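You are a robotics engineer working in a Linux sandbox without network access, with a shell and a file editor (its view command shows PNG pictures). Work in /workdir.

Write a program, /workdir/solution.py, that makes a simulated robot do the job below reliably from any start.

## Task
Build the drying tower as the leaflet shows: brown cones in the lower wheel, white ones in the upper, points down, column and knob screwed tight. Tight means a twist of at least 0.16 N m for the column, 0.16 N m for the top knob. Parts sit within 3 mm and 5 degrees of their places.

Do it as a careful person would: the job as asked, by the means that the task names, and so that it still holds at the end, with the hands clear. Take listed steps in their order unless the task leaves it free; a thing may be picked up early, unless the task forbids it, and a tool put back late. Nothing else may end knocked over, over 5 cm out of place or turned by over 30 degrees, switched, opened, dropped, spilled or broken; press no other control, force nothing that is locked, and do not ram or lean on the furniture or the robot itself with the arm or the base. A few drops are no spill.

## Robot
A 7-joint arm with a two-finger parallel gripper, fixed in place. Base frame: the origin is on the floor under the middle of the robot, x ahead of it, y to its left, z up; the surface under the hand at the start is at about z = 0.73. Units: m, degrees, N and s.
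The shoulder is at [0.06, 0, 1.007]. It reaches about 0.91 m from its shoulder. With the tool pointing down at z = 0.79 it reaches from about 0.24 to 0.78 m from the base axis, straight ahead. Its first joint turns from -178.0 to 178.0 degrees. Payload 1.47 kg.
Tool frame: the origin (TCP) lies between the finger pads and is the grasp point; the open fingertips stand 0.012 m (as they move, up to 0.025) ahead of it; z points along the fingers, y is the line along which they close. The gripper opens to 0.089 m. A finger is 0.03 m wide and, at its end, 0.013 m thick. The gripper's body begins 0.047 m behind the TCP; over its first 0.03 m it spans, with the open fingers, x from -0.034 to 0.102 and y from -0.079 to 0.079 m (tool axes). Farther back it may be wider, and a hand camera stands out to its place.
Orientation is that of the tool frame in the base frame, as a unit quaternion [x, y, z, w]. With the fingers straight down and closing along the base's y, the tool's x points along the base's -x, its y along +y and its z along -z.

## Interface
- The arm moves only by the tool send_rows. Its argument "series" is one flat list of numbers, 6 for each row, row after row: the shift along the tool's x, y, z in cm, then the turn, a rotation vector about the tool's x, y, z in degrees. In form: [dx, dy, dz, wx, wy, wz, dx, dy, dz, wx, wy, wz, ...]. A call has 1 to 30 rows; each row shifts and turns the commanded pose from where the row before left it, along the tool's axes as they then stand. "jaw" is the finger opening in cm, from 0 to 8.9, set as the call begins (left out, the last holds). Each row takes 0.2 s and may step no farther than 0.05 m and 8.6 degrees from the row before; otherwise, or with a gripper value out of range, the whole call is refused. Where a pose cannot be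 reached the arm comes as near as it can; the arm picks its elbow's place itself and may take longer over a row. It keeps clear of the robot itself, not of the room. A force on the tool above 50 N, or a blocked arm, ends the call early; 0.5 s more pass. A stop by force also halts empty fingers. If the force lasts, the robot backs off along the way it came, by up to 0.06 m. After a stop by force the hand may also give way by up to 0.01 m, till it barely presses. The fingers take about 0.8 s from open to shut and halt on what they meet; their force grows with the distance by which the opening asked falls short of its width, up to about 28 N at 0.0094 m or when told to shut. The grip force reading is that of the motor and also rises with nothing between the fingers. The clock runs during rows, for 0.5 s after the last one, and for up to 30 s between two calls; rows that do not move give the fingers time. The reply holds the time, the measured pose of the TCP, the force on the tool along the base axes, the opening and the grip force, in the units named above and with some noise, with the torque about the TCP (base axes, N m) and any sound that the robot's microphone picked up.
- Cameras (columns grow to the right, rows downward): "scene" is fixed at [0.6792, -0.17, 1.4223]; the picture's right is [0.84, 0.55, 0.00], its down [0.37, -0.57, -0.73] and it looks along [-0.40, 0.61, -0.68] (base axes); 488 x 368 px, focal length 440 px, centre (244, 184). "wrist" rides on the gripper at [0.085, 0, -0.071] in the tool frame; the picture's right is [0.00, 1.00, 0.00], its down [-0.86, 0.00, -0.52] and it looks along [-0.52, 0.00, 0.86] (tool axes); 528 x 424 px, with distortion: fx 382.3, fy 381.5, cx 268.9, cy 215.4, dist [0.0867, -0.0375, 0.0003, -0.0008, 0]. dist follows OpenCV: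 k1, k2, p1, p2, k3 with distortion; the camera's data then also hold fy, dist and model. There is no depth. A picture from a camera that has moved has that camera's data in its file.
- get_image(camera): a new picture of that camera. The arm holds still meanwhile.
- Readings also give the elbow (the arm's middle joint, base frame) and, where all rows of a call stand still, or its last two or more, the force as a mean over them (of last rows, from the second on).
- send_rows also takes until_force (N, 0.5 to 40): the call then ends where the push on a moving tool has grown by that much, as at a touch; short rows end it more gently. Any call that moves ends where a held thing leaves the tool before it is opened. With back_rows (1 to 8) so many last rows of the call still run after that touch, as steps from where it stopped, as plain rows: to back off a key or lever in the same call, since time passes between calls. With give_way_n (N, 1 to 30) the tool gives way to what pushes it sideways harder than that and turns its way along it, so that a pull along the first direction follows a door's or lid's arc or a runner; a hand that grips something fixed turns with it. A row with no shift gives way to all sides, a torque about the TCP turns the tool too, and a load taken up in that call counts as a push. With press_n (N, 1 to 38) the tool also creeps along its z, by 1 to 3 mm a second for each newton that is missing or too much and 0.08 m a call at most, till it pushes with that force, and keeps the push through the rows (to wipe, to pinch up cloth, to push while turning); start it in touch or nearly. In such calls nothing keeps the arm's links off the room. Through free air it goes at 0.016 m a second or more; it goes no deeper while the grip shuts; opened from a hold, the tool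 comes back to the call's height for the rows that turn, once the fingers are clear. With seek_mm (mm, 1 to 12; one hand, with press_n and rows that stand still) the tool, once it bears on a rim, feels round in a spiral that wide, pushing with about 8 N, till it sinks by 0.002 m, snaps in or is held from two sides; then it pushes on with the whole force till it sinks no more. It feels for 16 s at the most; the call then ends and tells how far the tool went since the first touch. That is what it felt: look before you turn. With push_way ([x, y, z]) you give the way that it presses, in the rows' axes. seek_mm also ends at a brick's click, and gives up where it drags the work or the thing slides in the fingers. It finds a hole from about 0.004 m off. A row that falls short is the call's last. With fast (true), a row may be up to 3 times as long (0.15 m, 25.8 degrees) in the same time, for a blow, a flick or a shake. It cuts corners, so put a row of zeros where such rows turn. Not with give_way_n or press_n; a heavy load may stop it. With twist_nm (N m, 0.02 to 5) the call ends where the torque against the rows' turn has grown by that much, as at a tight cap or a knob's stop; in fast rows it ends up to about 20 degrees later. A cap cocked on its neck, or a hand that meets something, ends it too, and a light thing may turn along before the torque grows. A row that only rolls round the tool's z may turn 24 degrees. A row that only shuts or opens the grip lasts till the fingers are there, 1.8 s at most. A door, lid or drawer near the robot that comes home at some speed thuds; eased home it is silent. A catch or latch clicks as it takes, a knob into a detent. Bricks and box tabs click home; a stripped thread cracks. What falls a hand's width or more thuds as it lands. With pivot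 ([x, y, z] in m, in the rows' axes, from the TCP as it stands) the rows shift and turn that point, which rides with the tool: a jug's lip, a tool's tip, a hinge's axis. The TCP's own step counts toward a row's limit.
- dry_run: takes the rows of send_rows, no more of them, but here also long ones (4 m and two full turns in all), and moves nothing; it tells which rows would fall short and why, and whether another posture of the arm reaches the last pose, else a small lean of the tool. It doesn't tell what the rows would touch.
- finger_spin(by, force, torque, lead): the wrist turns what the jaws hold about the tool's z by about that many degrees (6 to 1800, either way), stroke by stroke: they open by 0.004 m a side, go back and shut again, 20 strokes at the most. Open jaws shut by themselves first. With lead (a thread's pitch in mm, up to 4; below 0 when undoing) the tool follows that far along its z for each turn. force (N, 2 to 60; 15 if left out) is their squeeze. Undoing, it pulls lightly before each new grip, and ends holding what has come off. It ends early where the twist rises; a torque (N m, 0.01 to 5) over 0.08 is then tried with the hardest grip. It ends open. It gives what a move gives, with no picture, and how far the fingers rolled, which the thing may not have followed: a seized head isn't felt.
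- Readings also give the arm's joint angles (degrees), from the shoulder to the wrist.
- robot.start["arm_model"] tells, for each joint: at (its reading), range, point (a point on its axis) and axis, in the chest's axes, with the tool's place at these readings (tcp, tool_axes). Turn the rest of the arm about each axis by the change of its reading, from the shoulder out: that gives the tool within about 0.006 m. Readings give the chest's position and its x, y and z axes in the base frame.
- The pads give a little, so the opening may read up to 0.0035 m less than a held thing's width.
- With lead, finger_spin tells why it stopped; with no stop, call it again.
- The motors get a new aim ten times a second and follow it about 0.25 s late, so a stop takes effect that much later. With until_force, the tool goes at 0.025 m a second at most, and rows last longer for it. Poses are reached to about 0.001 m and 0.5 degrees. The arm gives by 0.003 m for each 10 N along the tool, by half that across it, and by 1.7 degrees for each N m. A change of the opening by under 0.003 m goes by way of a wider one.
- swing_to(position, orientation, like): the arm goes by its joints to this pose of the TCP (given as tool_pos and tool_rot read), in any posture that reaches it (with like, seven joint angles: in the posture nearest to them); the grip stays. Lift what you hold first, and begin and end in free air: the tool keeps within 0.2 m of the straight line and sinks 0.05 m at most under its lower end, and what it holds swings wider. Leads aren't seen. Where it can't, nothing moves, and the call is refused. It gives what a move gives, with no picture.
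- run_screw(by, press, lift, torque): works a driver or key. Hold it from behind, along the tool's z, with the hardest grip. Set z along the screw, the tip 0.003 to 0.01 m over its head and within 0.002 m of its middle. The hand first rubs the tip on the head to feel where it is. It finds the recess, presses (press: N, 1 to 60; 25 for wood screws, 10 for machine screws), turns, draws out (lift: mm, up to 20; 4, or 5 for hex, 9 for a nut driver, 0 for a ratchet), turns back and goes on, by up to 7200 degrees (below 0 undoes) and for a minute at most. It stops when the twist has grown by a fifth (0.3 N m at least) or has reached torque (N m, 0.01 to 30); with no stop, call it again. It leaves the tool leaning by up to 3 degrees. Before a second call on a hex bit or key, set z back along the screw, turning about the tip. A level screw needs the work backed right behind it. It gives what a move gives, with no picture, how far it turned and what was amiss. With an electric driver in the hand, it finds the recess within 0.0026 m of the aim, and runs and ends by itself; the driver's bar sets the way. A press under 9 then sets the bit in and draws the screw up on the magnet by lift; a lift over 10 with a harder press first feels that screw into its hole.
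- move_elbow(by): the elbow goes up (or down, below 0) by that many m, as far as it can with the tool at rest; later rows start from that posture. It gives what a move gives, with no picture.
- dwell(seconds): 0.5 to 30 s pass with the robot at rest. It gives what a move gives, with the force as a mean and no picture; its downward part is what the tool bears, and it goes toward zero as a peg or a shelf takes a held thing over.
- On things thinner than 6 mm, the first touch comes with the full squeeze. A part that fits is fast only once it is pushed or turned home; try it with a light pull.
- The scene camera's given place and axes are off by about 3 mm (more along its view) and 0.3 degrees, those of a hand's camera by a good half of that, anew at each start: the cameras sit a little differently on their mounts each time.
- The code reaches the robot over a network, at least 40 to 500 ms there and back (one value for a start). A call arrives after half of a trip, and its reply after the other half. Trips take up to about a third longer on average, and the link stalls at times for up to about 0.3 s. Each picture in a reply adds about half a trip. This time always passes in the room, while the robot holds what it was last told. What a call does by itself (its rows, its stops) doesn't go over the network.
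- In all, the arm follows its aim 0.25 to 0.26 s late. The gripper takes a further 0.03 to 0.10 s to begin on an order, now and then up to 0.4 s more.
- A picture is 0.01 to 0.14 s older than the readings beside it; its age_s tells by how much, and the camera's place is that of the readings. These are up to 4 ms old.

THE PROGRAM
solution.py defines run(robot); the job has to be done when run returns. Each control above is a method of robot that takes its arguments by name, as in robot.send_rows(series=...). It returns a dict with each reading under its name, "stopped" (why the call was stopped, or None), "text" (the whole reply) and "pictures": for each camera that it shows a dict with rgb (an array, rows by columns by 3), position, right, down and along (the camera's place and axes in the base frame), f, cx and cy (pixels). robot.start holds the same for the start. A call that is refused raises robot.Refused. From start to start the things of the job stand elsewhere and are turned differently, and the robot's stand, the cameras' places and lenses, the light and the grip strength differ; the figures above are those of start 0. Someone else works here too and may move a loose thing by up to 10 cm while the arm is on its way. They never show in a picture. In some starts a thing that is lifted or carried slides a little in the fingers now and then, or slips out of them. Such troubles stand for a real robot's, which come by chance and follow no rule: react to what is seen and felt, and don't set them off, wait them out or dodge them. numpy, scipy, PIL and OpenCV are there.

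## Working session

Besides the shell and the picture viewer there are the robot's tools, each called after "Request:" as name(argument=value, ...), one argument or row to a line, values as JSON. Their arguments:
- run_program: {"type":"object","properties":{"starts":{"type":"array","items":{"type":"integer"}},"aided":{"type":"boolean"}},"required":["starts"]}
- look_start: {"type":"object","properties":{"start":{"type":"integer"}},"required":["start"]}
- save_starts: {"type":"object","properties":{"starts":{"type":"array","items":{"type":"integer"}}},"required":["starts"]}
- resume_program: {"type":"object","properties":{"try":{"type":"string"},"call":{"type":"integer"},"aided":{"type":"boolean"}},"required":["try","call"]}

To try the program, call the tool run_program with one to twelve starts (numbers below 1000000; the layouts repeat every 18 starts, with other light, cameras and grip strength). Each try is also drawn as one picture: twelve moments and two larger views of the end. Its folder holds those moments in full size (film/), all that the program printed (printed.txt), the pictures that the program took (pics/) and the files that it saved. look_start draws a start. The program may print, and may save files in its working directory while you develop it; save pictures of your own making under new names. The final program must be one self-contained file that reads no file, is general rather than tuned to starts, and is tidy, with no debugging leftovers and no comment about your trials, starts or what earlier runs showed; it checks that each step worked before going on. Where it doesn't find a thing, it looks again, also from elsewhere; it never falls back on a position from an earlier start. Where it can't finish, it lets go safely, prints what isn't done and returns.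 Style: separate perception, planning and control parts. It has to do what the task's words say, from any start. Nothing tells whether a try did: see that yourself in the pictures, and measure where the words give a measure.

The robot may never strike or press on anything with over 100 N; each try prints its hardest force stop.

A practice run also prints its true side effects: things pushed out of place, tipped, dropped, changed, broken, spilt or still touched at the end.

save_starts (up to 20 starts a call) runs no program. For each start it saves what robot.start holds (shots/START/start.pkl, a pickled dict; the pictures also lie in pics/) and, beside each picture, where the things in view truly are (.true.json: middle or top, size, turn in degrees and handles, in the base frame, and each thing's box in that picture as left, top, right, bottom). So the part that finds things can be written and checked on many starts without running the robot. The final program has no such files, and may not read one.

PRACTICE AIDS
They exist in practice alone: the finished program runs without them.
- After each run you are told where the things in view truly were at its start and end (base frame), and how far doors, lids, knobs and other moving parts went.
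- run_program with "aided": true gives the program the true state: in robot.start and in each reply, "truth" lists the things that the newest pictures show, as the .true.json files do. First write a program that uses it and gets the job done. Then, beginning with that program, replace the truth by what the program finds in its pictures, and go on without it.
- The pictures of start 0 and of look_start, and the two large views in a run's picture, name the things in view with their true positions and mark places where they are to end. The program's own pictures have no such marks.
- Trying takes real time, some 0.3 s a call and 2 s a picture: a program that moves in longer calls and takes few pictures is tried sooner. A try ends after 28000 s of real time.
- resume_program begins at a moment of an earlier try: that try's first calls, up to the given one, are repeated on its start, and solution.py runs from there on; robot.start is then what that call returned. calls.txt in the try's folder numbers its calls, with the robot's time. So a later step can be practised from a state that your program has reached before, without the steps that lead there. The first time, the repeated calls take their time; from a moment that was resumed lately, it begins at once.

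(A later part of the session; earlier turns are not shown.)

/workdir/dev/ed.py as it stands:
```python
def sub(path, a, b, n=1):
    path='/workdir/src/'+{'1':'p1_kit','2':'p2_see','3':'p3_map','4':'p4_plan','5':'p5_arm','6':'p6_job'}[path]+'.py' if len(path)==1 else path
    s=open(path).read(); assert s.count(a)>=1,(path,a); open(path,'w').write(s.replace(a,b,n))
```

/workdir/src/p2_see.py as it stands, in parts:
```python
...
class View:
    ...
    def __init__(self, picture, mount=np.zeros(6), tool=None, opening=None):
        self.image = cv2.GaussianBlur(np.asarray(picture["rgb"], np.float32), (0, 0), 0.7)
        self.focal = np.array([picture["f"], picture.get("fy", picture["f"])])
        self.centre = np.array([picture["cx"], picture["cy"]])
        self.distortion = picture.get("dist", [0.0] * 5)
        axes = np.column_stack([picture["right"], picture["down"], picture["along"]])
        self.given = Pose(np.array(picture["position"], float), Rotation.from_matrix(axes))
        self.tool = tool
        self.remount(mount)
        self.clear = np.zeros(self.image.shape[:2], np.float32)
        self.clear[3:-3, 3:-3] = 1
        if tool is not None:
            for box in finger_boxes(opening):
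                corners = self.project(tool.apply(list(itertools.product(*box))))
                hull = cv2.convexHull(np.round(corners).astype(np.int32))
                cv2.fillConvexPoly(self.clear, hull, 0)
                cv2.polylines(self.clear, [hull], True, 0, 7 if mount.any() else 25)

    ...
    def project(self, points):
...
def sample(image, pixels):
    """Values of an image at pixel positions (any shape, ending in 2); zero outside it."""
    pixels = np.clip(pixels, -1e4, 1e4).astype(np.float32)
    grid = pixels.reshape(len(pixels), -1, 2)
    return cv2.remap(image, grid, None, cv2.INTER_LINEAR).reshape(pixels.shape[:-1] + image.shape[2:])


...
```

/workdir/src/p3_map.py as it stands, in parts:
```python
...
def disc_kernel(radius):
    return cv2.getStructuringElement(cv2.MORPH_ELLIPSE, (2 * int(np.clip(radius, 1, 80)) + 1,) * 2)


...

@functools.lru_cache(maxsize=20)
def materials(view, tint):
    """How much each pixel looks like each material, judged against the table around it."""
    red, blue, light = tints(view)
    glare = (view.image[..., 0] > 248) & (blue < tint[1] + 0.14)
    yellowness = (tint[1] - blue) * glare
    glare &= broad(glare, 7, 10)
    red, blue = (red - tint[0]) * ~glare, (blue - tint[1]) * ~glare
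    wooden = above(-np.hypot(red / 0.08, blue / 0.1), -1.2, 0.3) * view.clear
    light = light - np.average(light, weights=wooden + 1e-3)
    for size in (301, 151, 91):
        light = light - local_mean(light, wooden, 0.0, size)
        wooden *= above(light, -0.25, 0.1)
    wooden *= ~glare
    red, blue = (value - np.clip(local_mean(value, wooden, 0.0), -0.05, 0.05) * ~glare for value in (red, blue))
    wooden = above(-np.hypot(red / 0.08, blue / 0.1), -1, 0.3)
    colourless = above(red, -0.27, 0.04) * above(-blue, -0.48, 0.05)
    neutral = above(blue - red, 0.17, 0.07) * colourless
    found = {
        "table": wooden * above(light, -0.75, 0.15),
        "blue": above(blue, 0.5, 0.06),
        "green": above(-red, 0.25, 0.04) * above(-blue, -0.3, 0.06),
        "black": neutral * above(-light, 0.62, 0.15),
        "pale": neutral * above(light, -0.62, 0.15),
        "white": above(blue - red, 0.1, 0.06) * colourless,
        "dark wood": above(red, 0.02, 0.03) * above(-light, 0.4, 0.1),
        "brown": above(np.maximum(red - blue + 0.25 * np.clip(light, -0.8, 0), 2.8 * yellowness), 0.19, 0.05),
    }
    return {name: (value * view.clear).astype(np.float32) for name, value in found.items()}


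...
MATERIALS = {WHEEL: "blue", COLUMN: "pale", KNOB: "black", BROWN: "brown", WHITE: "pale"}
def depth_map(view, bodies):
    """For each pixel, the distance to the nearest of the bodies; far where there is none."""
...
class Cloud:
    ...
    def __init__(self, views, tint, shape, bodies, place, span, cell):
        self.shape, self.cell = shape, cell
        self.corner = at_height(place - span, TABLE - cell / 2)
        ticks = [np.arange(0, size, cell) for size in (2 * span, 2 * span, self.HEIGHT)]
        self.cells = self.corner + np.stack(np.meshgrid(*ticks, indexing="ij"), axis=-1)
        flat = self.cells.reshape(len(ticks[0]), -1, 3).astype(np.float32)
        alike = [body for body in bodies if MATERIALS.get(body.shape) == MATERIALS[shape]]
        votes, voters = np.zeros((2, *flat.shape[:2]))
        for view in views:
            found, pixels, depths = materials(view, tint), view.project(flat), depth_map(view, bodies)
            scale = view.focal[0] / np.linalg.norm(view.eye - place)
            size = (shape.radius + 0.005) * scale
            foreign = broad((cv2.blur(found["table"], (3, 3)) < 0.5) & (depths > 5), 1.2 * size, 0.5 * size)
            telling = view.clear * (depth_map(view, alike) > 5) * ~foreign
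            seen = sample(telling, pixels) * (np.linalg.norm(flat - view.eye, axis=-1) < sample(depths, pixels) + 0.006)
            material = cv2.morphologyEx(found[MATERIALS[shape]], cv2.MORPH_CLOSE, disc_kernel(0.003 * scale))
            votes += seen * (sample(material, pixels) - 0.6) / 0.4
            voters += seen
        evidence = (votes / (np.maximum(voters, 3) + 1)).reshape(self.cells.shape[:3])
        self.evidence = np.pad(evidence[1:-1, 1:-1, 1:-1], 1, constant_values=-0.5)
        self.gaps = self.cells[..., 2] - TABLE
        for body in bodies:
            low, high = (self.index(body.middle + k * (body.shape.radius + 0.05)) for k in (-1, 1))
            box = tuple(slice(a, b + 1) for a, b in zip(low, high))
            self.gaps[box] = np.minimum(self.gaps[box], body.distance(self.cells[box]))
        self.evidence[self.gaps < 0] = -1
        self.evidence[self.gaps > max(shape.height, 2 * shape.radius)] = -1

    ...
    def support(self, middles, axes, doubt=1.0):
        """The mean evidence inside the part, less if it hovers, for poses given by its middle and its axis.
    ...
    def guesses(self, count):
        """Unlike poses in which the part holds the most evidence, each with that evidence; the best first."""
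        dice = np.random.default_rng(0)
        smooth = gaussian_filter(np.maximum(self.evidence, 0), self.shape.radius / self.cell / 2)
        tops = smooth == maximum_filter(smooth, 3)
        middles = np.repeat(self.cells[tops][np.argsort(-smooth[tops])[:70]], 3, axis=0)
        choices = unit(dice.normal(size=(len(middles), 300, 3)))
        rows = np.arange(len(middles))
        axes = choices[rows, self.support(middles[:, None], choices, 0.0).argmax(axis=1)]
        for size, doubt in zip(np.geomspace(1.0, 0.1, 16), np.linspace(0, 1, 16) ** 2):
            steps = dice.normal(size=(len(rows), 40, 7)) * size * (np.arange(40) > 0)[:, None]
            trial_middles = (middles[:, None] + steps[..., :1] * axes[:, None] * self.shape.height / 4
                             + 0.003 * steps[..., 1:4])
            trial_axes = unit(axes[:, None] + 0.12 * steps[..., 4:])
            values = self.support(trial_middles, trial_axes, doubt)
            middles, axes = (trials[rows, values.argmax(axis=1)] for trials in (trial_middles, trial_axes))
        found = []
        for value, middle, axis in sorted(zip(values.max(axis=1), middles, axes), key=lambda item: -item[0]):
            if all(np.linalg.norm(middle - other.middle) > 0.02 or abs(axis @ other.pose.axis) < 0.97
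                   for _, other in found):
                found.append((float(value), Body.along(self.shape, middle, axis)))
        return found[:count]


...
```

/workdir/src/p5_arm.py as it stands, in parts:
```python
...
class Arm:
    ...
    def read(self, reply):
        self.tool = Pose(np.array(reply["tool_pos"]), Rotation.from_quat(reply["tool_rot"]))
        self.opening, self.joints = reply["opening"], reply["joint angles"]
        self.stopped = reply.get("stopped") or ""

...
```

```bash
cd /workdir; cat dev/debug.py dev/drops.py dev/short.sh tmp/t0.py; tail -25 runs/034_start76/calls.txt; tail -22 runs/034_start76/dev.log | cut -c1-200; ls -la --time-style=full-iso runs/034_start76/pics | tail -8; ls -la --time-style=full-iso runs/034_start*/dev.log
```

```text
# ---- development harness ----
import pickle, time, traceback, sys
np.set_printoptions(precision=1, suppress=True, linewidth=200)
LOGF = open('dev.log', 'w')
def log(*a):
    print(*a, file=LOGF); LOGF.flush()
def pk(p): return None if p is None else (p.position.tolist(), p.rotation.as_quat().tolist())
def bk(b): return None if b is None else (b.shape.name, pk(b.pose))
class Spy:
    def __init__(s, robot):
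        s.r = robot; s.start = robot.start; s.Refused = robot.Refused; s.truth = robot.start.get('truth'); s.n = 0; s.t = 0; s.last = robot.start
    def __getattr__(s, name):
        def f(**k):
            s.n += 1
            r = getattr(s.r, name)(**k)
            if r.get('truth'): s.truth = r['truth']
            if 'time_s' in r: s.t = r['time_s']; s.last = r
            if name not in ('get_image', 'dry_run', 'move_elbow') and ((r.get('stopped') and 'changed by as much' not in r['stopped']) or 'heard' in r['text'] or 'out of reach' in r['text'] or name == 'finger_spin' or 'press_n' in k):
                extra = [l for l in r['text'].split('\n')[11:] if not l.startswith(('joints allow', 'chest'))]
                log(f'    #{s.n} {name} p={r["tool_pos"]} F={r["force"]} o={r["opening"]} J={np.round(r["joint angles"]).astype(int).tolist()}', str(extra)[:(150 if 'seek_mm' not in k else 190)])
            return r
        return f
NAMES = {'foot': 'tower foot', 'wheel': 'cone wheel', 'knob': 'top knob'}
def truth_err(body):
    if body is None: return ''
    T = [t for t in (SPY.truth or []) if t['name'] == NAMES.get(body.shape.name, body.shape.name)]
    if not T: return ''
    c = body.point(body.shape.height / 2); t = min(T, key=lambda t: np.linalg.norm(np.array(t['centre']) - c))
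    s = f"err {(c - t['centre']) * 1e3} lean {body.pose.lean:.1f}/{t['tilt']}"
    if body.shape is WHEEL: s += f" yaw {wrap(body.pose.yaw - t['yaw'], 72):.1f}"
    return s
def wrap_fn(name, after):
    f = globals()[name]
    def g(*a, **k):
        r = f(*a, **k); after(r, *a); return r
    globals()[name] = g
def where(p): return f'({reach_of(p):.2f}@{azimuth(p):.0f} z{(p[2] - TABLE) * 1e3:.0f})'
def brief(x):
    if isinstance(x, Grasp): x = x.aim
    if isinstance(x, Aim): return f'r={reach_of(x.position):.3f} roll={x.roll:.0f} pitch={x.pitch:.0f}'
    if isinstance(x, Body): return f'{x.shape.name}{where(x.middle)} lean {x.pose.lean:.0f}'
    if isinstance(x, Step): return x.shape.name
    if isinstance(x, Turned): return x.name
    if isinstance(x, np.ndarray): return where(x)
    if isinstance(x, (tuple, list)) and x and isinstance(x[0], Seat): return f'{len(x)} seats lean {x[0].pose.lean:.0f}'
    return ''
LOOKS = []
def run(robot):
    global SPY
    SPY = Spy(robot); B = Builder(SPY); quiet = [0]
    look = Arm.look
    def look2(s):
        v = look(s)
        T = B.scene.tower
        LOOKS.append(dict(n=SPY.n, tag=[f.name for f in traceback.extract_stack()[:-1] if f.name in Builder.__dict__][-3:], tool=pk(s.tool), opening=s.opening, mount=s.mount.tolist(), truth=SPY.truth,
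                          held=bk(B.held), loose=[bk(b) for b in B.scene.loose], tower=T and (T.position.tolist(), T.holes, T.yaws), tint=B.scene.tint))
        pickle.dump(LOOKS, open('looks.pkl', 'wb'))
        return v
    Arm.look = look2
    def traced(name):
        f = getattr(Builder, name)
        def g(s, *a, **k):
            log(f'#{SPY.n} t={SPY.t} cpu={time.process_time():.0f} {name} {" ".join(map(brief, a))} J={np.round(s.arm.joints).astype(int).tolist()}')
            return f(s, *a, **k)
        setattr(Builder, name, g)
    for n in ('survey', 'calibrate', 'take', 'mount', 'set_down', 'lay_down', 'screw', 'look_for', 'final_check', 'recover', 'withdraw'): traced(n)
    sv = Scene.survey
    def sv2(s, views, untouched):
        quiet[0] += 1; r = sv(s, views, untouched); quiet[0] -= 1
        log('  surveyed', r, len(views), ' '.join(f'{b.shape.name[:5]}{where(b.position)}' + (f'lean{b.pose.lean:.0f}' if b.pose.lean > 1 else '') for b in s.loose + s.bodies[:1] if b.shape not in CONES or b.pose.lean > 1), 'missing', [m.name for m in s.missing]); return r
    Scene.survey = sv2
    wrap_fn('locate', lambda r, views, body, *a: quiet[0] or log(f'  locate {body.shape.name} share {r[1]:.2f} moved {(r[0].position - body.position) * 1e3} {wrap(r[0].pose.yaw - body.pose.yaw, 72):.1f}', truth_err(r[0])))
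    wrap_fn('held_pose', lambda r, view, held, *a: log(f'  held {held.shape.name} at {r.position * 1e3} ' + ('same' if np.allclose(r.position, held.position) else f'MOVED {(r.position - held.position) * 1e3} turn {(r.pose.rotation * held.pose.rotation.inv()).as_rotvec(degrees=True)}') + f' o={SPY.last["opening"]}', truth_err(Body(held.shape, view.tool * r.pose))))
    wrap_fn('seated_pose', lambda r, views, body, *a: log(f'  seated {body.shape.name} share {r[1]:.2f} dz {(r[0].position - body.position)[2] * 1e3:.1f} lean {r[0].pose.lean:.1f}', truth_err(body)))
    wrap_fn('follow_tower', lambda r, views, t, *a: quiet[0] or log(f'  tower share {r[1]:.2f} moved {(r[0].position - t.position) * 1e3} {np.subtract(r[0].yaws, t.yaws)}', truth_err(r[0].disc)))
    wrap_fn('find_fallen', lambda r, *a: log(f'  fallen {brief(r[0])} share {r[1]:.2f}', truth_err(r[0])))
    wrap_fn('hints', lambda r, *a: log(f'  hints cpu={time.process_time():.0f}', ' '.join(map(brief, r))))
    wrap_fn('in_place', lambda r, *a: r or log('  NOT IN PLACE'))
    low = Builder.lower
    def low2(s, *a, **k):
        r = low(s, *a, **k); log(f'  lowered high={r * 1e3:.1f} {brief(s.arm.aim)} off {(s.arm.tool.position - s.arm.commanded.position) * 1e3}'); return r
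    Builder.lower = low2
    init = Setback.__init__
    def init2(s, *a): log(f'#{SPY.n} !!! SETBACK', *a); init(s, *a)
    Setback.__init__ = init2
    if 'sabotage' in globals(): sabotage(B)
    try:
        r = B.build(); B.withdraw(); print('RESULT', r or 'built')
    except Exception:
        log(traceback.format_exc()); print('CRASH', traceback.format_exc()[-300:])
    log(f'END #{SPY.n} t={SPY.t} done={B.scene.tower and B.scene.tower.done} cpu={time.process_time():.0f}')


def sabotage(B):
    import random
    rng = random.Random(int(abs(B.middle) * 1000) + int(SPY.start['pictures']['wrist']['rgb'].sum()) % 1000 + SEED)
    count = [0]; travel = Builder.travel; per = collections.Counter()
    def travel2(s, goal, opening=None):
        if not s.held or count[0] >= MAXDROPS or per[s.scene.tower.done] >= 1 or rng.random() > CHANCE[s.held.shape.name] or level_distance(goal.position, s.arm.tool.position) < 0.03:
            return travel(s, goal, opening)
        count[0] += 1; per[s.scene.tower.done] += 1
        legs = s.planner.route(s.arm.aim, goal, s.arm.opening, s.held)
        way = [s.arm.aim] + [a for leg in legs for a in leg]
        way = [b for a, c in zip(way, way[1:]) for b in a.line_to(c, 0.036, 8.0) if np.linalg.norm(c.position - a.position) > 1e-4]
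        k = rng.randrange(0, len(way))
        s.arm.send([a.pose for a in way[:k]] or [s.arm.commanded])
        log(f'  DROP {brief(s.carried)} at row {k}/{len(way)} tower {level_distance(s.carried.middle, s.scene.tower.position):.3f}')
        s.arm.width = None
        if rng.random() < KEEP: raise Setback('deliberate half slip')
        s.arm.jaw = HANDLES[s.held.shape].wide
        s.arm.send([a.pose for a in (way[k:k + 1] * 2)], jaw=HANDLES[s.held.shape].wide * 100)
        s.arm.call('dwell', s.arm.commanded, seconds=1.5)
        raise Setback('deliberate drop')
    Builder.travel = travel2
SEED, MAXDROPS, KEEP = 2, 3, .2
CHANCE = {'wheel': .3, 'column': .6, 'knob': .7, 'brown cone': .08, 'white cone': .1}
#!/bin/bash
# events of a run: setbacks with a little context
for d in /workdir/runs/$1*; do echo "== $(basename $d)"; grep -E "SETBACK|fallen|hints|NOT IN|set_down|lay_down|MOVED|high=(1[2-9]|[2-9][0-9])|END|Traceback|DROP|out of reach|LANDED|lean [1-9][0-9]+ r=" $d/dev.log | sed -E "s/ J=[^]]*]$//; s/ t=[0-9.]+ cpu=[0-9]+//" | cut -c1-230; done
exec(open('/workdir/tmp/t1.py').read())
import pickle
SH={s.name:s for s in(FOOT,WHEEL,COLUMN,KNOB,BROWN,WHITE,BLOCK)}
def up(p): return p and Pose(np.array(p[0]),Rotation.from_quat(p[1]))
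def ub(b): return b and Body(SH[b[0]],up(b[1]))
class Look:
    def __init__(s,l,f):
        s.__dict__.update(l); s.f=f; s.tool=up(l['tool']); s.held=ub(l['held']); s.loose=[ub(b) for b in l['loose']]
        s.tower=l['tower'] and Tower(np.array(l['tower'][0]),l['tower'][1],l['tower'][2])
    def view(s): return View(load(s.f[:-4]),np.array(s.mount),s.tool,s.opening)
    @property
    def bodies(s): return (s.tower.bodies if s.tower else [])+s.loose
def looks(run):
    L=pickle.load(open(f'/workdir/runs/{run}/looks.pkl','rb')); fs=sorted(glob.glob(f'/workdir/runs/{run}/pics/*_wrist.png'),key=lambda f:int(f.split('/')[-1].split('_')[0]))[1:]
    assert len(L)==len(fs),(len(L),len(fs))
    return [Look(l,f) for l,f in zip(L,fs)]
103 249.1 s send_rows
104 250.6 s send_rows
105 253.0 s swing_to
106 253.2 s get_image
107 255.5 s swing_to
108 255.7 s get_image
109 258.0 s swing_to
110 258.2 s get_image
111 278.8 s send_rows
112 282.1 s send_rows
113 282.3 s get_image
114 286.5 s send_rows
115 286.7 s get_image
116 291.0 s send_rows
117 291.2 s get_image
118 295.4 s send_rows
119 295.6 s get_image
120 327.8 s send_rows
121 328.0 s get_image
122 332.3 s send_rows
123 332.5 s get_image
124 336.7 s send_rows
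125 336.9 s get_image
126 341.1 s send_rows
127 341.4 s get_image
  tower share 0.75 moved [0. 0. 0.] [0. 0.] err [-0.3  0.9  0.2] lean 0.0/0
  lowered high=0.3 r=0.603 roll=-29 pitch=-0 off [ 0.5 -0.3  0. ]
  tower share 0.80 moved [0. 0. 0.] [0.4 0. ] err [-0.3 -0.1  0. ] lean 0.0/0 yaw -0.2
  seated wheel share 0.65 dz -0.0 lean 1.0 err [-0.3 -0.1  0. ] lean 0.0/0 yaw -0.2
#72 t=185.4 cpu=49 take column(0.74@83 z56) lean 0 r=0.735 roll=0 pitch=10 J=[44, 33, 8, 92, -5, 55, 32]
  locate column share 0.56 moved [-0.6 -0.1  0. ] 0.0 err [-0.1  1.1  0.2] lean 0.0/0
  locate column share 0.49 moved [ 0.2 -0.2  0. ] 0.0 err [0.1 0.9 0.2] lean 0.0/0
#83 t=209.2 cpu=52 set_down 6 seats lean 0 J=[80, 56, 6, 57, -6, 57, 2]
  held column at [-9.4  0.  73.6] same o=0.0249 err [ 0.5 -0.   0.2] lean 0.1/0
  lowered high=1.6 r=0.457 roll=0 pitch=10 off [0.6 0.  0. ]
#89 t=224.0 cpu=56 take column(0.46@53 z56) lean 0 r=0.460 roll=-0 pitch=0 J=[53, 1, 0, 140, 0, 29, 0]
  locate column share 0.69 moved [-0.4  0.2  0. ] 0.0 err [0.2 1.6 0.3] lean 0.0/0
  locate column share 0.49 moved [-0.  -0.6  0. ] 0.0 err [0.2 1.  0.3] lean 0.0/0
#98 t=238.6 cpu=56 mount column J=[52, 10, 2, 130, 0, 41, 0]
  DROP column(0.53@52 z115) lean 0 at row 3/6 tower 0.071
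#101 !!! SETBACK deliberate drop
#101 t=244.7 cpu=58 recover  J=[50, 22, 1, 105, -1, 52, 0]
#102 t=246.2 cpu=58 survey    J=[50, 22, 1, 105, -1, 52, 0]
  surveyed True 3 carry(0.62@28 z-0) wheel(0.60@80 z0) knob(0.57@68 z0) foot(0.60@51 z0) missing ['column']
  hints cpu=67 column(0.52@48 z121) lean 0 column(0.74@44 z121) lean 0 column(0.74@50 z101) lean 0
#110 t=258.0 cpu=67 look_for column(0.52@48 z121) lean 0 J=[11, -13, -1, 105, 0, 58, 0]
  fallen column(0.48@53 z13) lean 90 share 0.61 err [ 1.1  1.6 -0. ] lean 90.0/91
-rw-r--r-- 1 agent agent    278 1970-01-01 00:00:00.000000000 +0000 150_wrist.json
-rw-r--r-- 1 agent agent 264709 1970-01-01 00:00:00.000000000 +0000 150_wrist.png
-rw-r--r-- 1 agent agent    281 1970-01-01 00:00:00.000000000 +0000 152_wrist.json
-rw-r--r-- 1 agent agent 264669 1970-01-01 00:00:00.000000000 +0000 152_wrist.png
-rw-r--r-- 1 agent agent    275 1970-01-01 00:00:00.000000000 +0000 154_wrist.json
-rw-r--r-- 1 agent agent 272685 1970-01-01 00:00:00.000000000 +0000 154_wrist.png
-rw-r--r-- 1 agent agent    277 1970-01-01 00:00:00.000000000 +0000 156_wrist.json
-rw-r--r-- 1 agent agent 266715 1970-01-01 00:00:00.000000000 +0000 156_wrist.png
-rw-r--r-- 1 agent agent 14793 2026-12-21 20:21:11.223013423 +0000 runs/034_start72/dev.log
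-rw-r--r-- 1 agent agent 16014 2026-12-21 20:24:37.371020528 +0000 runs/034_start73/dev.log
-rw-r--r-- 1 agent agent  9274 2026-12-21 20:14:34.530999752 +0000 runs/034_start74/dev.log
-rw-r--r-- 1 agent agent 15502 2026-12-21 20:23:28.511018155 +0000 runs/034_start75/dev.log
-rw-r--r-- 1 agent agent  3637 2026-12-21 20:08:41.814987595 +0000 runs/034_start76/dev.log
-rw-r--r-- 1 agent agent 15589 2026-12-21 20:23:37.099018451 +0000 runs/034_start77/dev.log
-rw-r--r-- 1 agent agent 18002 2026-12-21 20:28:46.491029114 +0000 runs/034_start78/dev.log
-rw-r--r-- 1 agent agent 19512 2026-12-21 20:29:05.760965421 +0000 runs/034_start79/dev.log
-rw-r--r-- 1 agent agent 21377 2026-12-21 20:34:15.471257966 +0000 runs/034_start80/dev.log
-rw-r--r-- 1 agent agent 16978 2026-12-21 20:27:12.291025867 +0000 runs/034_start81/dev.log
-rw-r--r-- 1 agent agent 18163 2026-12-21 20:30:53.247033482 +0000 runs/034_start82/dev.log
-rw-r--r-- 1 agent agent 16566 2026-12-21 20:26:09.435023701 +0000 runs/034_start83/dev.log
```

```bash
cd /workdir; cp -r src tmp/src_034; grep -n "materials(" src/*.py | cut -c1-170; cat dev/ed.py; cat > tmp/e.py <<'EOF'
exec(open('/workdir/dev/ed.py').read())
sub('2','''        self.tool = tool
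''','''        self.tool, self.materials = tool, {}
''')
sub('3','''@functools.lru_cache(maxsize=20)
def materials(view, tint):
    """How much each pixel looks like each material, judged against the table around it."""
''','''def materials(view, tint):
    """How much each pixel looks like each material. The view keeps this for the tint asked last."""
    if tint not in view.materials:
        view.materials = {tint: classify(view, tint)}
    return view.materials[tint]


def classify(view, tint):
    """Judges the material of each pixel against the table around it."""
''')
sub('3','''        flat = self.cells.reshape(len(ticks[0]), -1, 3).astype(np.float32)
''','')
sub('3','''        votes, voters = np.zeros((2, *flat.shape[:2]))
        for view in views:
            found, pixels, depths = materials(view, tint), view.project(flat), depth_map(view, bodies)
''','''        votes, voters = np.zeros((2, *self.cells.shape[:3]), np.float32)
        for view in views:
            found, depths = materials(view, tint), depth_map(view, bodies)
''')
sub('3','''            seen = sample(telling, pixels) * (np.linalg.norm(flat - view.eye, axis=-1) < sample(depths, pixels) + 0.006)
            material = cv2.morphologyEx(found[MATERIALS[shape]], cv2.MORPH_CLOSE, disc_kernel(0.003 * scale))
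            votes += seen * (sample(material, pixels) - 0.6) / 0.4
            voters += seen
        evidence = (votes / (np.maximum(voters, 3) + 1)).reshape(self.cells.shape[:3])
''','''            material = cv2.morphologyEx(found[MATERIALS[shape]], cv2.MORPH_CLOSE, disc_kernel(0.003 * scale))
            for k, layer in enumerate(self.cells):
                pixels, distances = view.project(layer), np.linalg.norm(layer - view.eye, axis=-1)
                seen = sample(telling, pixels) * (distances < sample(depths, pixels) + 0.006)
                votes[k] += seen * (sample(material, pixels) - 0.6) / 0.4
                voters[k] += seen
        evidence = votes / (np.maximum(voters, 3) + 1)
''')
sub('3','''        axes = choices[rows, self.support(middles[:, None], choices, 0.0).argmax(axis=1)]
''','''        axes = choices[rows, [self.support(middle, ways, 0.0).argmax() for middle, ways in zip(middles, choices)]]
''')
EOF
python tmp/e.py; sed -i 's/print(materials.cache_info(), /print(/; s/tracemalloc.start(); /(tracemalloc.start() if name[:3]!="fal" else 0); /' tmp/m1.py; python tmp/m1.py
```

```text
src/p3_map.py:40:def materials(view, tint):
src/p3_map.py:74:    return np.max([sample(materials(view, tint)["table"], view.project(points)) for view in views], axis=0).sum() > 5
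src/p3_map.py:84:        self.materials = [materials(view, tint) for view in views]
src/p3_map.py:175:            colour = materials(view, tint)["brown" if cone.shape is BROWN else "white"]
src/p3_map.py:354:            found, pixels, depths = materials(view, tint), view.project(flat), depth_map(view, bodies)
def sub(path, a, b, n=1):
    path='/workdir/src/'+{'1':'p1_kit','2':'p2_see','3':'p3_map','4':'p4_plan','5':'p5_arm','6':'p6_job'}[path]+'.py' if len(path)==1 else path
    s=open(path).read(); assert s.count(a)>=1,(path,a); open(path,'w').write(s.replace(a,b,n))
base rss 98.87890625
[4, 6, 8, 36, 38, 40, 106, 108, 110]
views: kept 13 peak 16 MB 0.1s rss 118 max 118
survey: kept 38 peak 61 MB 8.0s rss 167 max 179
hints: kept 0 peak 97 MB 4.4s rss 163 max 262
hints cone: kept 0 peak 99 MB 3.1s rss 199 max 265
views: kept 14 peak 17 MB 0.1s rss 199 max 265
fallen: kept 0 peak 0 MB 33.8s rss 254 max 265
strategy: kept 0 peak 4 MB 1.7s rss 255 max 265
route: kept 1 peak 4 MB 0.2s rss 255 max 265
first survey: kept 70 peak 92 MB 15.4s rss 311 max 311
(432, 394, 2)
```

```bash
cd /workdir; for s in 78 79 80; do dev/short.sh 034_start$s | cut -c1-200; done
```

```text
== 034_start78
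  held wheel at [-25.2  -0.   47. ] MOVED [ 0.7 -0.  -2.7] turn [ 1.7 -1.1 -2.9] o=0.0309 err [ 0.5 -0.2  3.1] lean 1.1/1 yaw -0.7
  lowered high=20.2 r=0.483 roll=-101 pitch=31 off [0.3 0.8 0. ]
  DROP column(0.63@81 z85) lean 0 at row 3/20 tower 0.354
#53 !!! SETBACK deliberate drop
  hints cpu=52 column(0.63@81 z56) lean 0 column(0.81@84 z101) lean 0
  fallen column(0.63@81 z56) lean 0 share 0.63 err [-0.8 -0.5  0.3] lean 0.0/0
  lowered high=13.3 r=0.483 roll=0 pitch=0 off [ 0.3 -0.5  0. ]
  DROP knob(0.53@53 z177) lean 0 at row 11/16 tower 0.061
#241 !!! SETBACK deliberate drop
  hints cpu=151 knob(0.57@56 z14) lean 178 knob(0.49@47 z176) lean 85
  fallen knob(0.57@56 z11) lean 180 share 0.82 err [-1.7 -0.8  0.1] lean 180.0/180
#275 take knob(0.57@56 z11) lean 180 r=0.575 roll=44 pitch=-30
#285 set_down 24 seats lean 90
#286 !!! SETBACK the part slipped in the fingers
  hints cpu=217 knob(0.59@73 z16) lean 160 knob(0.49@47 z180) lean 91
  fallen knob(0.59@73 z11) lean 0 share 0.78 err [-0.7 -0.7  0.1] lean 0.0/0
  DROP white cone(0.53@23 z87) lean 0 at row 6/16 tower 0.217
#422 !!! SETBACK deliberate drop
  hints cpu=287 white cone(0.50@27 z6) lean 85
  fallen white cone(0.50@28 z5) lean 87 share 0.78 err [-0.9 -1.1 -0. ] lean 87.3/88
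#454 take white cone(0.50@28 z5) lean 87 r=0.477 roll=-54 pitch=0
#467 set_down 24 seats lean 90
#470 !!! SETBACK the part slipped in the fingers
  hints cpu=330 white cone(0.49@16 z40) lean 173
  fallen white cone(0.50@13 z5) lean 88 share 0.75 err [-1.   0.   0.6] lean 88.1/88
#492 take white cone(0.50@13 z5) lean 88 r=0.483 roll=113 pitch=-10
END #548 t=1475.2 done=14 cpu=362
== 034_start79
  held wheel at [ 0.3 -0.  53.4] MOVED [-0.  -0.   1.5] turn [ 0.  -0.   4.1] o=0.0315 err [-0.6 -1.1 -0.5] lean 0.4/1 yaw 0.3
  lowered high=36.6 r=0.342 roll=16 pitch=-0 off [0.1 0.2 0. ]
  DROP wheel(0.53@76 z49) lean 0 at row 5/17 tower 0.201
#182 !!! SETBACK deliberate drop
  hints cpu=92 wheel(0.53@76 z20) lean 0 wheel(0.36@67 z80) lean 0 wheel(0.38@75 z145) lean 0
  fallen wheel(0.53@76 z20) lean 0 share 0.89 err [ 0.9 -0.7  0. ] lean 0.0/0 yaw -0.2
  lowered high=37.4 r=0.341 roll=-14 pitch=0 off [ 0.6 -0.1  0. ]
  DROP knob(0.40@78 z165) lean 0 at row 6/10 tower 0.098
#241 !!! SETBACK deliberate drop
  hints cpu=125 knob(0.43@82 z16) lean 14 knob(0.35@66 z179) lean 131
  fallen knob(0.42@82 z11) lean 180 share 0.83 err [ 0.7 -0.3  0.1] lean 180.0/180
#259 take knob(0.42@82 z11) lean 180 r=0.434 roll=-0 pitch=-30
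#268 set_down 24 seats lean 90
#268 !!! SETBACK there is no place to put the knob down
#268 set_down 6 seats lean 0
#268 !!! SETBACK there is no place to put the knob down
#268 lay_down 
  hints cpu=179 knob(0.53@84 z14) lean 24 knob(0.35@66 z177) lean 136
  fallen knob(0.53@84 z11) lean 180 share 0.78 err [ 0.5 -0.4  0.1] lean 180.0/180
#291 take knob(0.53@84 z11) lean 180 r=0.543 roll=-0 pitch=-30
#298 !!! SETBACK the knob is not where it was
  hints cpu=223 knob(0.50@91 z13) lean 2 knob(0.35@65 z176) lean 146
  fallen knob(0.50@92 z11) lean 180 share 0.76 err [ 0.9 -0.1  0.1] lean 180.0/180
#317 take knob(0.50@92 z11) lean 180 r=0.508 roll=0 pitch=-30
#325 set_down 24 seats lean 90
#326 !!! SETBACK a move was stopped: stopped in row 18: the arm was blocked; the commanded pose is now the measured one
#326 set_down 6 seats lean 0
#326 !!! SETBACK there is no place to put the knob down
#326 lay_down 
#330 !!! SETBACK the part slipped in the fingers
  hints cpu=267 knob(0.64@103 z14) lean 151
  fallen knob(0.64@103 z11) lean 0 share 0.81 err [ 0.9 -0.8  0.1] lean 0.0/0
#368 !!! SETBACK the part slipped in the fingers
  hints cpu=298 knob(0.50@88 z17) lean 7 knob(0.35@65 z177) lean 148
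  fallen knob(0.50@88 z11) lean 0 share 0.79 err [ 0.7 -0.5  0.1] lean 0.0/0
  lowered high=19.0 r=0.359 roll=20 pitch=-0 off [0.7 0.1 0. ]
  lowered high=19.7 r=0.360 roll=20 pitch=-0 off [0.2 0.8 0. ]
END #531 t=1470.3 done=14 cpu=353
== 034_start80
#29 !!! SETBACK the wheel is not where it was
  hints cpu=34 wheel(0.71@66 z20) lean 0 wheel(0.40@79 z55) lean 0 wheel(0.67@62 z145) lean 0
  fallen wheel(0.71@66 z20) lean 0 share 0.83 err [0.3 1.  0. ] lean 0.0/0 yaw -0.3
  held wheel at [ 0.1  0.  52.1] MOVED [-0.   0.   0.7] turn [ 0.  -0.   1.2] o=0.0298 err [ 0.3 -0.6 -0.1] lean 0.1/0 yaw 0.6
  lowered high=36.2 r=0.528 roll=48 pitch=-0 off [ 0.  -0.4  0. ]
  DROP column(0.52@55 z141) lean 0 at row 13/14 tower 0.024
#93 !!! SETBACK deliberate drop
  hints cpu=68 column(0.53@59 z56) lean 0 column(0.31@73 z52) lean 157
  fallen column(0.53@63 z34) lean 123 share 0.57 err [1.1 0.2 0.2] lean 123.2/123
#113 take column(0.53@63 z34) lean 123 r=0.532 roll=-94 pitch=70
#122 set_down 6 seats lean 0
  held column at [33.5 -0.  47.1] MOVED [-2.1 -0.   0.2] turn [-0.  -1.8 -0. ] o=0.0249 err [ 0.1  0.8 -0. ] lean 1.8/0
#143 !!! SETBACK the part slipped in the fingers
#143 lay_down 
  hints cpu=136 column(0.40@30 z56) lean 0 column(0.31@72 z52) lean 156
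  fallen column(0.40@30 z56) lean 0 share 0.62 err [0.7 0.7 0.3] lean 0.0/0
  DROP brown cone(0.46@47 z101) lean 0 at row 16/19 tower 0.078
#205 !!! SETBACK deliberate drop
  hints cpu=190 brown cone(0.46@47 z42) lean 11
  fallen brown cone(0.46@47 z42) lean 0 share 0.89 err [0.8 0.5 0. ] lean 0.0/0
  held wheel at [ 0.  -0.  50.9] MOVED [ 0.  -0.  -1.3] turn [-0.   0.  -4.2] o=0.0296 err [0.3 0.4 1.3] lean 0.1/0 yaw 0.1
#391 !!! SETBACK the knob did not come tight
  hints cpu=285 knob(0.57@51 z158) lean 48
  fallen knob(0.57@51 z159) lean 180 share 0.64 err [0.6 0.6 1. ] lean 180.0/180
#420 take knob(0.57@51 z159) lean 180 r=0.576 roll=-59 pitch=-30
#430 set_down 24 seats lean 90
  DROP knob(0.62@68 z34) lean 111 at row 10/13 tower 0.184
#433 !!! SETBACK deliberate drop
  hints cpu=346 knob(0.64@69 z17) lean 65 knob(0.53@52 z174) lean 25
  fallen knob(0.64@69 z15) lean 88 share 0.58 err [-0.2  0.6 -0.2] lean 87.6/90
#459 take knob(0.64@69 z15) lean 88 r=0.642 roll=117 pitch=0
#466 set_down 24 seats lean 90
#470 !!! SETBACK the arm fell short of its aim
#470 set_down 6 seats lean 0
#470 !!! SETBACK there is no place to put the knob down
#470 lay_down 
  hints cpu=380 knob(0.61@80 z17) lean 5 knob(0.53@52 z172) lean 93
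  fallen knob(0.61@81 z15) lean 90 share 0.54 err [ 0.  -0.  -0.4] lean 90.1/90
#497 take knob(0.61@81 z15) lean 90 r=0.603 roll=-100 pitch=-30
#504 set_down 6 seats lean 0
END #665 t=1849.7 done=14 cpu=470
```

```bash
cd /workdir; awk '/^#3[4-9][0-9] .*take knob/{p=1} p{print} /did not come tight/{exit}' runs/034_start80/dev.log | cut -c1-330; echo; grep -h -B1 -A1 "finger_spin" runs/034_start7[2357]/dev.log | grep -E "finger_spin|seated" | cut -c1-300 | head -20
```

```text
#355 t=956.2 cpu=268 take knob(0.62@90 z11) lean 0 r=0.618 roll=0 pitch=0 J=[40, 13, 12, 104, -3, 64, -10]
  locate knob share 0.80 moved [-0.  -0.7  0. ] 0.0 err [-0.1  0.1  0.1] lean 0.0/0
  locate knob share 0.62 moved [ 0.  -0.3  0. ] 0.0 err [-0.1 -0.3  0.1] lean 0.0/0
#366 t=978.1 cpu=271 mount knob J=[85, 40, 6, 90, -6, 50, 3]
  held knob at [-0.4 -0.  32.1] same o=0.0298 err [-0.1 -0.1 -0.6] lean 0.2/1
  tower share 0.78 moved [0. 0. 0.] [ 0.  -0.1] err [0.8 0.6 0. ] lean 0.0/0 yaw -0.7
  lowered high=8.2 r=0.529 roll=0 pitch=-0 off [-0.3 -0.4  0. ]
#370 t=988.9 cpu=274 screw knob J=[57, 13, -5, 107, 1, 61, -1]
    #371 finger_spin p=[0.3882, 0.4165, 0.9324] F=[0.5, 0.1, 0.7] o=0.0 J=[49, 13, 3, 106, -1, 60, -19] ['fingers rolled: 160.0', 'strokes: 2', 'stopped: the grip shut on nothing']
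    #375 finger_spin p=[0.3865, 0.4153, 0.9323] F=[0.8, 0.7, -0.1] o=0.0 J=[50, 13, 2, 107, 0, 60, 0] ['fingers rolled: 0.0', 'strokes: 0', 'stopped: the jaws are shut, and hold nothing']
    #379 finger_spin p=[0.386, 0.4159, 0.9322] F=[0.2, 0.1, -0.2] o=0.0 J=[50, 13, 2, 107, 0, 60, 0] ['fingers rolled: 0.0', 'strokes: 0', 'stopped: the jaws are shut, and hold nothing']
    #383 finger_spin p=[0.3863, 0.4152, 0.9328] F=[-0.7, 0.4, 0.9] o=0.0 J=[50, 13, 2, 107, 0, 60, 0] ['fingers rolled: 0.0', 'strokes: 0', 'stopped: the jaws are shut, and hold nothing']
    #387 finger_spin p=[0.3861, 0.4161, 0.9332] F=[-0.1, 0.3, 0.4] o=0.0 J=[50, 13, 2, 107, 0, 60, 0] ['fingers rolled: 0.0', 'strokes: 0', 'stopped: the jaws are shut, and hold nothing']
#391 !!! SETBACK the knob did not come tight

    #52 finger_spin p=[0.2541, 0.3498, 0.8651] F=[0.3, 1.1, -0.2] o=0.0381 J=[28, -5, 33, 140, 5, 45, 146] ['fingers rolled: 1050.0', 'strokes: 7']
    #57 finger_spin p=[0.2537, 0.3504, 0.8649] F=[-1.2, -0.3, -1.5] o=0.038 J=[35, -5, 26, 140, 3, 44, -41] ['fingers rolled: 410.0', 'strokes: 6', 'stopped: the twist at the wrist rose to the torque asked for']
    #245 finger_spin p=[0.2541, 0.3497, 0.9267] F=[-0.2, 0.2, 0.2] o=0.0445 J=[24, -13, 36, 135, 10, 56, 152] ['fingers rolled: 1070.0', 'strokes: 7']
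    #250 finger_spin p=[0.2539, 0.35, 0.9245] F=[0.4, -1.0, -0.7] o=0.0444 J=[13, -14, 45, 135, 12, 57, 170] ['fingers rolled: 1080.0', 'strokes: 7']
    #255 finger_spin p=[0.2537, 0.3495, 0.9245] F=[-0.5, -0.2, 0.2] o=0.0444 J=[34, -12, 26, 136, 6, 55, 4] ['fingers rolled: 2.0', 'strokes: 2', 'stopped: the twist at the wrist rose to the torque asked for']
    #135 finger_spin p=[0.4221, 0.3962, 0.8649] F=[0.3, 0.9, 0.1] o=0.0382 J=[86, 26, -44, 109, 22, 54, 175] ['fingers rolled: 1090.0', 'strokes: 7']
    #139 finger_spin p=[0.4216, 0.3963, 0.8637] F=[-0.7, 0.6, 0.6] o=0.0378 J=[80, 23, -36, 109, 17, 53, 160] ['fingers rolled: 350.0', 'strokes: 4', 'stopped: the twist at the wrist rose to the torque asked for']
    #343 finger_spin p=[0.4223, 0.3968, 0.9286] F=[0.5, 0.1, -1.0] o=0.0446 J=[42, 15, 6, 104, -1, 61, 152] ['fingers rolled: 1050.0', 'strokes: 7']
    #348 finger_spin p=[0.422, 0.3965, 0.9265] F=[0.5, -0.2, 0.0] o=0.0447 J=[43, 15, 6, 105, -2, 60, 151] ['fingers rolled: 1050.0', 'strokes: 7']
    #353 finger_spin p=[0.4219, 0.3968, 0.9266] F=[0.2, 0.7, 0.0] o=0.0444 J=[27, 16, 23, 105, -7, 60, -4] ['fingers rolled: 41.0', 'strokes: 2', 'stopped: the twist at the wrist rose to the torque asked for']
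    #55 finger_spin p=[0.138, 0.4055, 0.8632] F=[0.1, -0.2, 0.1] o=0.0379 J=[41, -2, 38, 138, 2, 44, 148] ['fingers rolled: 1050.0', 'strokes: 7']
    #60 finger_spin p=[0.1377, 0.4061, 0.8617] F=[0.9, 0.5, -0.8] o=0.0382 J=[42, -2, 37, 138, 2, 44, -13] ['fingers rolled: 385.0', 'strokes: 6', 'stopped: the twist at the wrist rose to the torque asked for']
    #300 finger_spin p=[0.1373, 0.4053, 0.93] F=[0.8, -0.4, -0.8] o=0.0444 J=[26, -15, 51, 133, 13, 56, 151] ['fingers rolled: 1060.0', 'strokes: 7']
    #305 finger_spin p=[0.1379, 0.4059, 0.9277] F=[-0.4, -0.2, 0.4] o=0.0449 J=[23, -13, 53, 132, 14, 57, 159] ['fingers rolled: 1070.0', 'strokes: 7']
    #310 finger_spin p=[0.1373, 0.4055, 0.9277] F=[0.8, -0.4, 0.2] o=0.0444 J=[40, -10, 38, 132, 8, 56, 26] ['fingers rolled: 21.0', 'strokes: 2', 'stopped: the twist at the wrist rose to the torque asked for']
    #126 finger_spin p=[0.2846, 0.5491, 0.8641] F=[-0.4, 0.4, 0.0] o=0.0382 J=[79, 30, -13, 94, 8, 56, 176] ['fingers rolled: 1080.0', 'strokes: 7']
    #130 finger_spin p=[0.2843, 0.5496, 0.8632] F=[-0.4, 0.9, 0.2] o=0.0383 J=[51, 31, 21, 94, -13, 58, 10] ['fingers rolled: 344.0', 'strokes: 5', 'stopped: the twist at the wrist rose to the torque asked for']
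    #294 finger_spin p=[0.2842, 0.5493, 0.9285] F=[0.3, -0.8, -0.6] o=0.0444 J=[73, 26, -6, 89, 2, 66, 175] ['fingers rolled: 1080.0', 'strokes: 7']
    #299 finger_spin p=[0.2847, 0.5489, 0.926] F=[-0.4, -0.3, 0.2] o=0.0445 J=[67, 26, 0, 89, 1, 66, 160] ['fingers rolled: 1060.0', 'strokes: 7']
    #304 finger_spin p=[0.2846, 0.5496, 0.926] F=[-0.6, -0.5, -0.2] o=0.0445 J=[50, 28, 22, 89, -11, 66, 25] ['fingers rolled: 2.0', 'strokes: 2', 'stopped: the twist at the wrist rose to the torque asked for']
```

```bash
cd /workdir; grep -l "shut on nothing" runs/*/dev.log; echo; grep -h -c "screw knob" runs/*/dev.log | paste -sd+ | bc; for f in runs/0[23]*/dev.log; do grep -B3 "screw knob" $f | grep -o "lowered high=[0-9.]*" | tail -1; done | sort -t= -k2 -n | uniq -c | awk '{printf "%s:%s ", $3,$1}' | sed 's/high=//g'; echo;  grep -h "SETBACK" runs/02[6-9]*/dev.log runs/03*/dev.log | sed -E 's/^#[0-9]+ //' | cut -c1-100 | sort | uniq -c | sort -rn; sed -n 365,375p runs/034_start80/calls.txt; ls runs/034_start80/film
```

```text
runs/014_start0/dev.log
runs/034_start80/dev.log

7.6:1 7.7:4 7.8:1 7.9:5 8.0:5 8.1:3 8.2:6 8.3:2 8.4:2 9.3:1 9.4:1 9.7:1 9.9:1 10.0:2 10.1:1 10.3:1 10.6:2 10.7:1 11.0:1 11.2:2 11.3:2 11.6:1 
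     55 !!! SETBACK deliberate drop
     22 !!! SETBACK the arm fell short of its aim
     18 !!! SETBACK the part slipped in the fingers
     12 !!! SETBACK deliberate half slip
      9 !!! SETBACK the fingers met something on their way to the white cone
      7 !!! SETBACK the robot refused a call: it found no way there; nothing moved
      5 !!! SETBACK there is no place to put the brown cone down
      4 !!! SETBACK there is no place to put the knob down
      4 !!! SETBACK the white cone was not found
      4 !!! SETBACK the wheel is not where it was
      4 !!! SETBACK the knob is not where it was
      4 !!! SETBACK the column was not found
      4 !!! SETBACK the column cannot be gripped where it is
      4 !!! SETBACK the brown cone was not found
      2 !!! SETBACK the brown cone does not go into its place
      1 !!! SETBACK the white cone is not where it was
      1 !!! SETBACK the white cone does not go into its place
      1 !!! SETBACK the white cone cannot be gripped where it is
      1 !!! SETBACK the part slipped out of the fingers
      1 !!! SETBACK the knob did not come tight
      1 !!! SETBACK the fingers did not close on the wheel
      1 !!! SETBACK the column is gone from the fingers
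      1 !!! SETBACK the column cannot be put down
      1 !!! SETBACK the brown cone cannot be put down
      1 !!! SETBACK a move was stopped: stopped in row 4: the arm was blocked (hand on something outside); t
      1 !!! SETBACK a move was stopped: stopped in row 1: the held thing left the tool; the commanded pose i
      1 !!! SETBACK a move was stopped: stopped in row 18: the arm was blocked; the commanded pose is now th
365 976.6 s send_rows
366 978.1 s send_rows
367 985.4 s send_rows
368 985.6 s get_image
369 987.5 s send_rows
370 988.9 s send_rows
371 1008.9 s finger_spin
372 1010.2 s send_rows
373 1012.0 s send_rows
374 1012.9 s swing_to
375 1015.7 s finger_spin
00_0s.png
01_65s.png
02_116s.png
03_175s.png
04_256s.png
05_381s.png
06_585s.png
07_822s.png
08_1135s.png
09_1402s.png
10_1647s.png
11_1850s.pngbash: bc: command not found
```

```bash
cd /workdir; cat > solution.py <<'EOF'
import numpy as np
def show(tag, r):
    T=[t for t in r.get('truth') or [] if t['name'] in ('top knob','column')]
    print(tag, r.get('tool_pos'), r.get('force'), r.get('moment'), r.get('opening'), r.get('joint angles',[0]*7)[6], r.get('stopped'), [(t['name'],t['centre'],t['tilt'],t['yaw']) for t in T])
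def run(robot):
    show('start', robot.start); show('pic', robot.get_image(camera='wrist'))
    r=robot.finger_spin(by=150, force=15, torque=0.23, lead=1.25); show('spin', r); print(r['text'][-200:])
    show('pic', robot.get_image(camera='wrist'))
    r=robot.finger_spin(by=300, force=15, torque=0.23, lead=1.25); show('spin', r); print(r['text'][-200:])
    show('pic', robot.get_image(camera='wrist'))
EOF
```

```text
(no output)
```

Request:
resume_program(
  try="034_start80",
  call=370,
  aided=true,
)

```text
start 80: the program ran to its end; ended at 1027 s after 5 calls; force stops 0; side effects: none; picture: runs/035_start80/film.png
truly, at the start (base frame, m): tower foot middle [0.385, 0.415, 0.765], turned 49.0 degrees; cone wheel middle [0.145, 0.382, 0.75], turned -85.0 degrees; cone wheel middle [0.256, 0.64, 0.75], turned 178.0 degrees; brown cone middle [0.505, 0.316, 0.78], turned -43.0 degrees; brown cone middle [0.532, 0.29, 0.78], turned -43.0 degrees; brown cone middle [0.56, 0.264, 0.78], turned -43.0 degrees; brown cone middle [0.588, 0.238, 0.78], turned -43.0 degrees; brown cone middle [0.616, 0.213, 0.78], turned -43.0 degrees; white cone middle [0.535, 0.349, 0.78], turned -43.0 degrees; white cone middle [0.563, 0.323, 0.78], turned -43.0 degrees; white cone middle [0.591, 0.297, 0.78], turned -43.0 degrees; white cone middle [0.619, 0.271, 0.78], turned -43.0 degrees; white cone middle [0.647, 0.246, 0.78], turned -43.0 degrees; column middle [0.082, 0.507, 0.786], turned -13.0 degrees; top knob middle [0.057, 0.617, 0.741], turned -85.0 degrees; carrying block middle [0.576, 0.281, 0.745], turned -43.0 degrees
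truly, at the end (base frame, m): tower foot middle [0.385, 0.415, 0.765], turned 49.0 degrees; cone wheel middle [0.385, 0.415, 0.872], turned -95.0 degrees; cone wheel middle [0.386, 0.415, 0.77], turned 122.0 degrees; brown cone middle [0.383, 0.369, 0.795], turned 79.0 degrees; brown cone middle [0.429, 0.398, 0.795], turned -18.0 degrees; brown cone middle [0.341, 0.404, 0.795], turned 8.0 degrees; brown cone middle [0.35, 0.414, 0.779], turned -174.0 degrees; white cone middle [0.535, 0.349, 0.78], turned -43.0 degrees; white cone middle [0.563, 0.323, 0.78], turned -43.0 degrees; white cone middle [0.591, 0.297, 0.78], turned -43.0 degrees; white cone middle [0.619, 0.271, 0.78], turned -43.0 degrees; white cone middle [0.647, 0.246, 0.78], turned -43.0 degrees; column middle [0.385, 0.415, 0.847], turned 67.0 degrees; top knob middle [0.385, 0.415, 0.91], turned 147.0 degrees; leaflet middle [0.613, 0.5, 0.863], turned -46.0 degrees; carrying block middle [0.576, 0.281, 0.745], turned -43.0 degrees
start [0.3867, 0.4163, 0.9354] [-0.2, -0.5, 1.3] [-0.02, 0.01, 0.02] 0.03 -1.0 stopped in row 4: the force on the tool changed by as much as was asked; the commanded pose now lies on the row's line, as far along as the tool got [('column', [0.385, 0.415, 0.847], 0, 67.0), ('top knob', [0.387, 0.417, 0.915], 0, -123.0)]
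pic None None None None 0 None [('column', [0.385, 0.415, 0.847], 0, 67.0), ('top knob', [0.387, 0.417, 0.915], 0, -123.0)]
spin [0.3863, 0.4159, 0.9345] [-0.2, 0.5, -0.6] [-0.04, 0.02, 0.01] 0.0451 149.0 None [('column', [0.385, 0.415, 0.847], 0, 67.0), ('top knob', [0.385, 0.415, 0.911], 0, 87.0)]
8, -5.8, 106.5, 1.5, 60.7, 149.0]
elbow: [0.127, 0.0948, 1.2784]
chest position: [-0.0001, 0.0, 1.0071]
chest axes: [[1.0, 0.0, 0.0], [0.0, 1.0, 0.0], [0.0, 0.0, 1.0]]
fingers rolled: 150.0
strokes: 2
pic None None None None 0 None [('column', [0.385, 0.415, 0.847], 0, 67.0), ('top knob', [0.385, 0.415, 0.911], 0, 87.0)]
spin [0.3854, 0.4156, 0.9343] [-0.5, -0.1, -0.2] [0.02, 0.0, -0.02] 0.0449 91.4 None [('column', [0.385, 0.415, 0.847], 0, 67.0), ('top knob', [0.385, 0.415, 0.91], 0, 147.0)]
9, 6.4, 106.4, -1.8, 61.1, 91.4]
elbow: [0.1387, 0.0888, 1.2816]
chest position: [-0.0001, 0.0, 1.0071]
chest axes: [[1.0, 0.0, 0.0], [0.0, 1.0, 0.0], [0.0, 0.0, 1.0]]
fingers rolled: 300.0
strokes: 3
pic None None None None 0 None [('column', [0.385, 0.415, 0.847], 0, 67.0), ('top knob', [0.385, 0.415, 0.91], 0, 147.0)]
```

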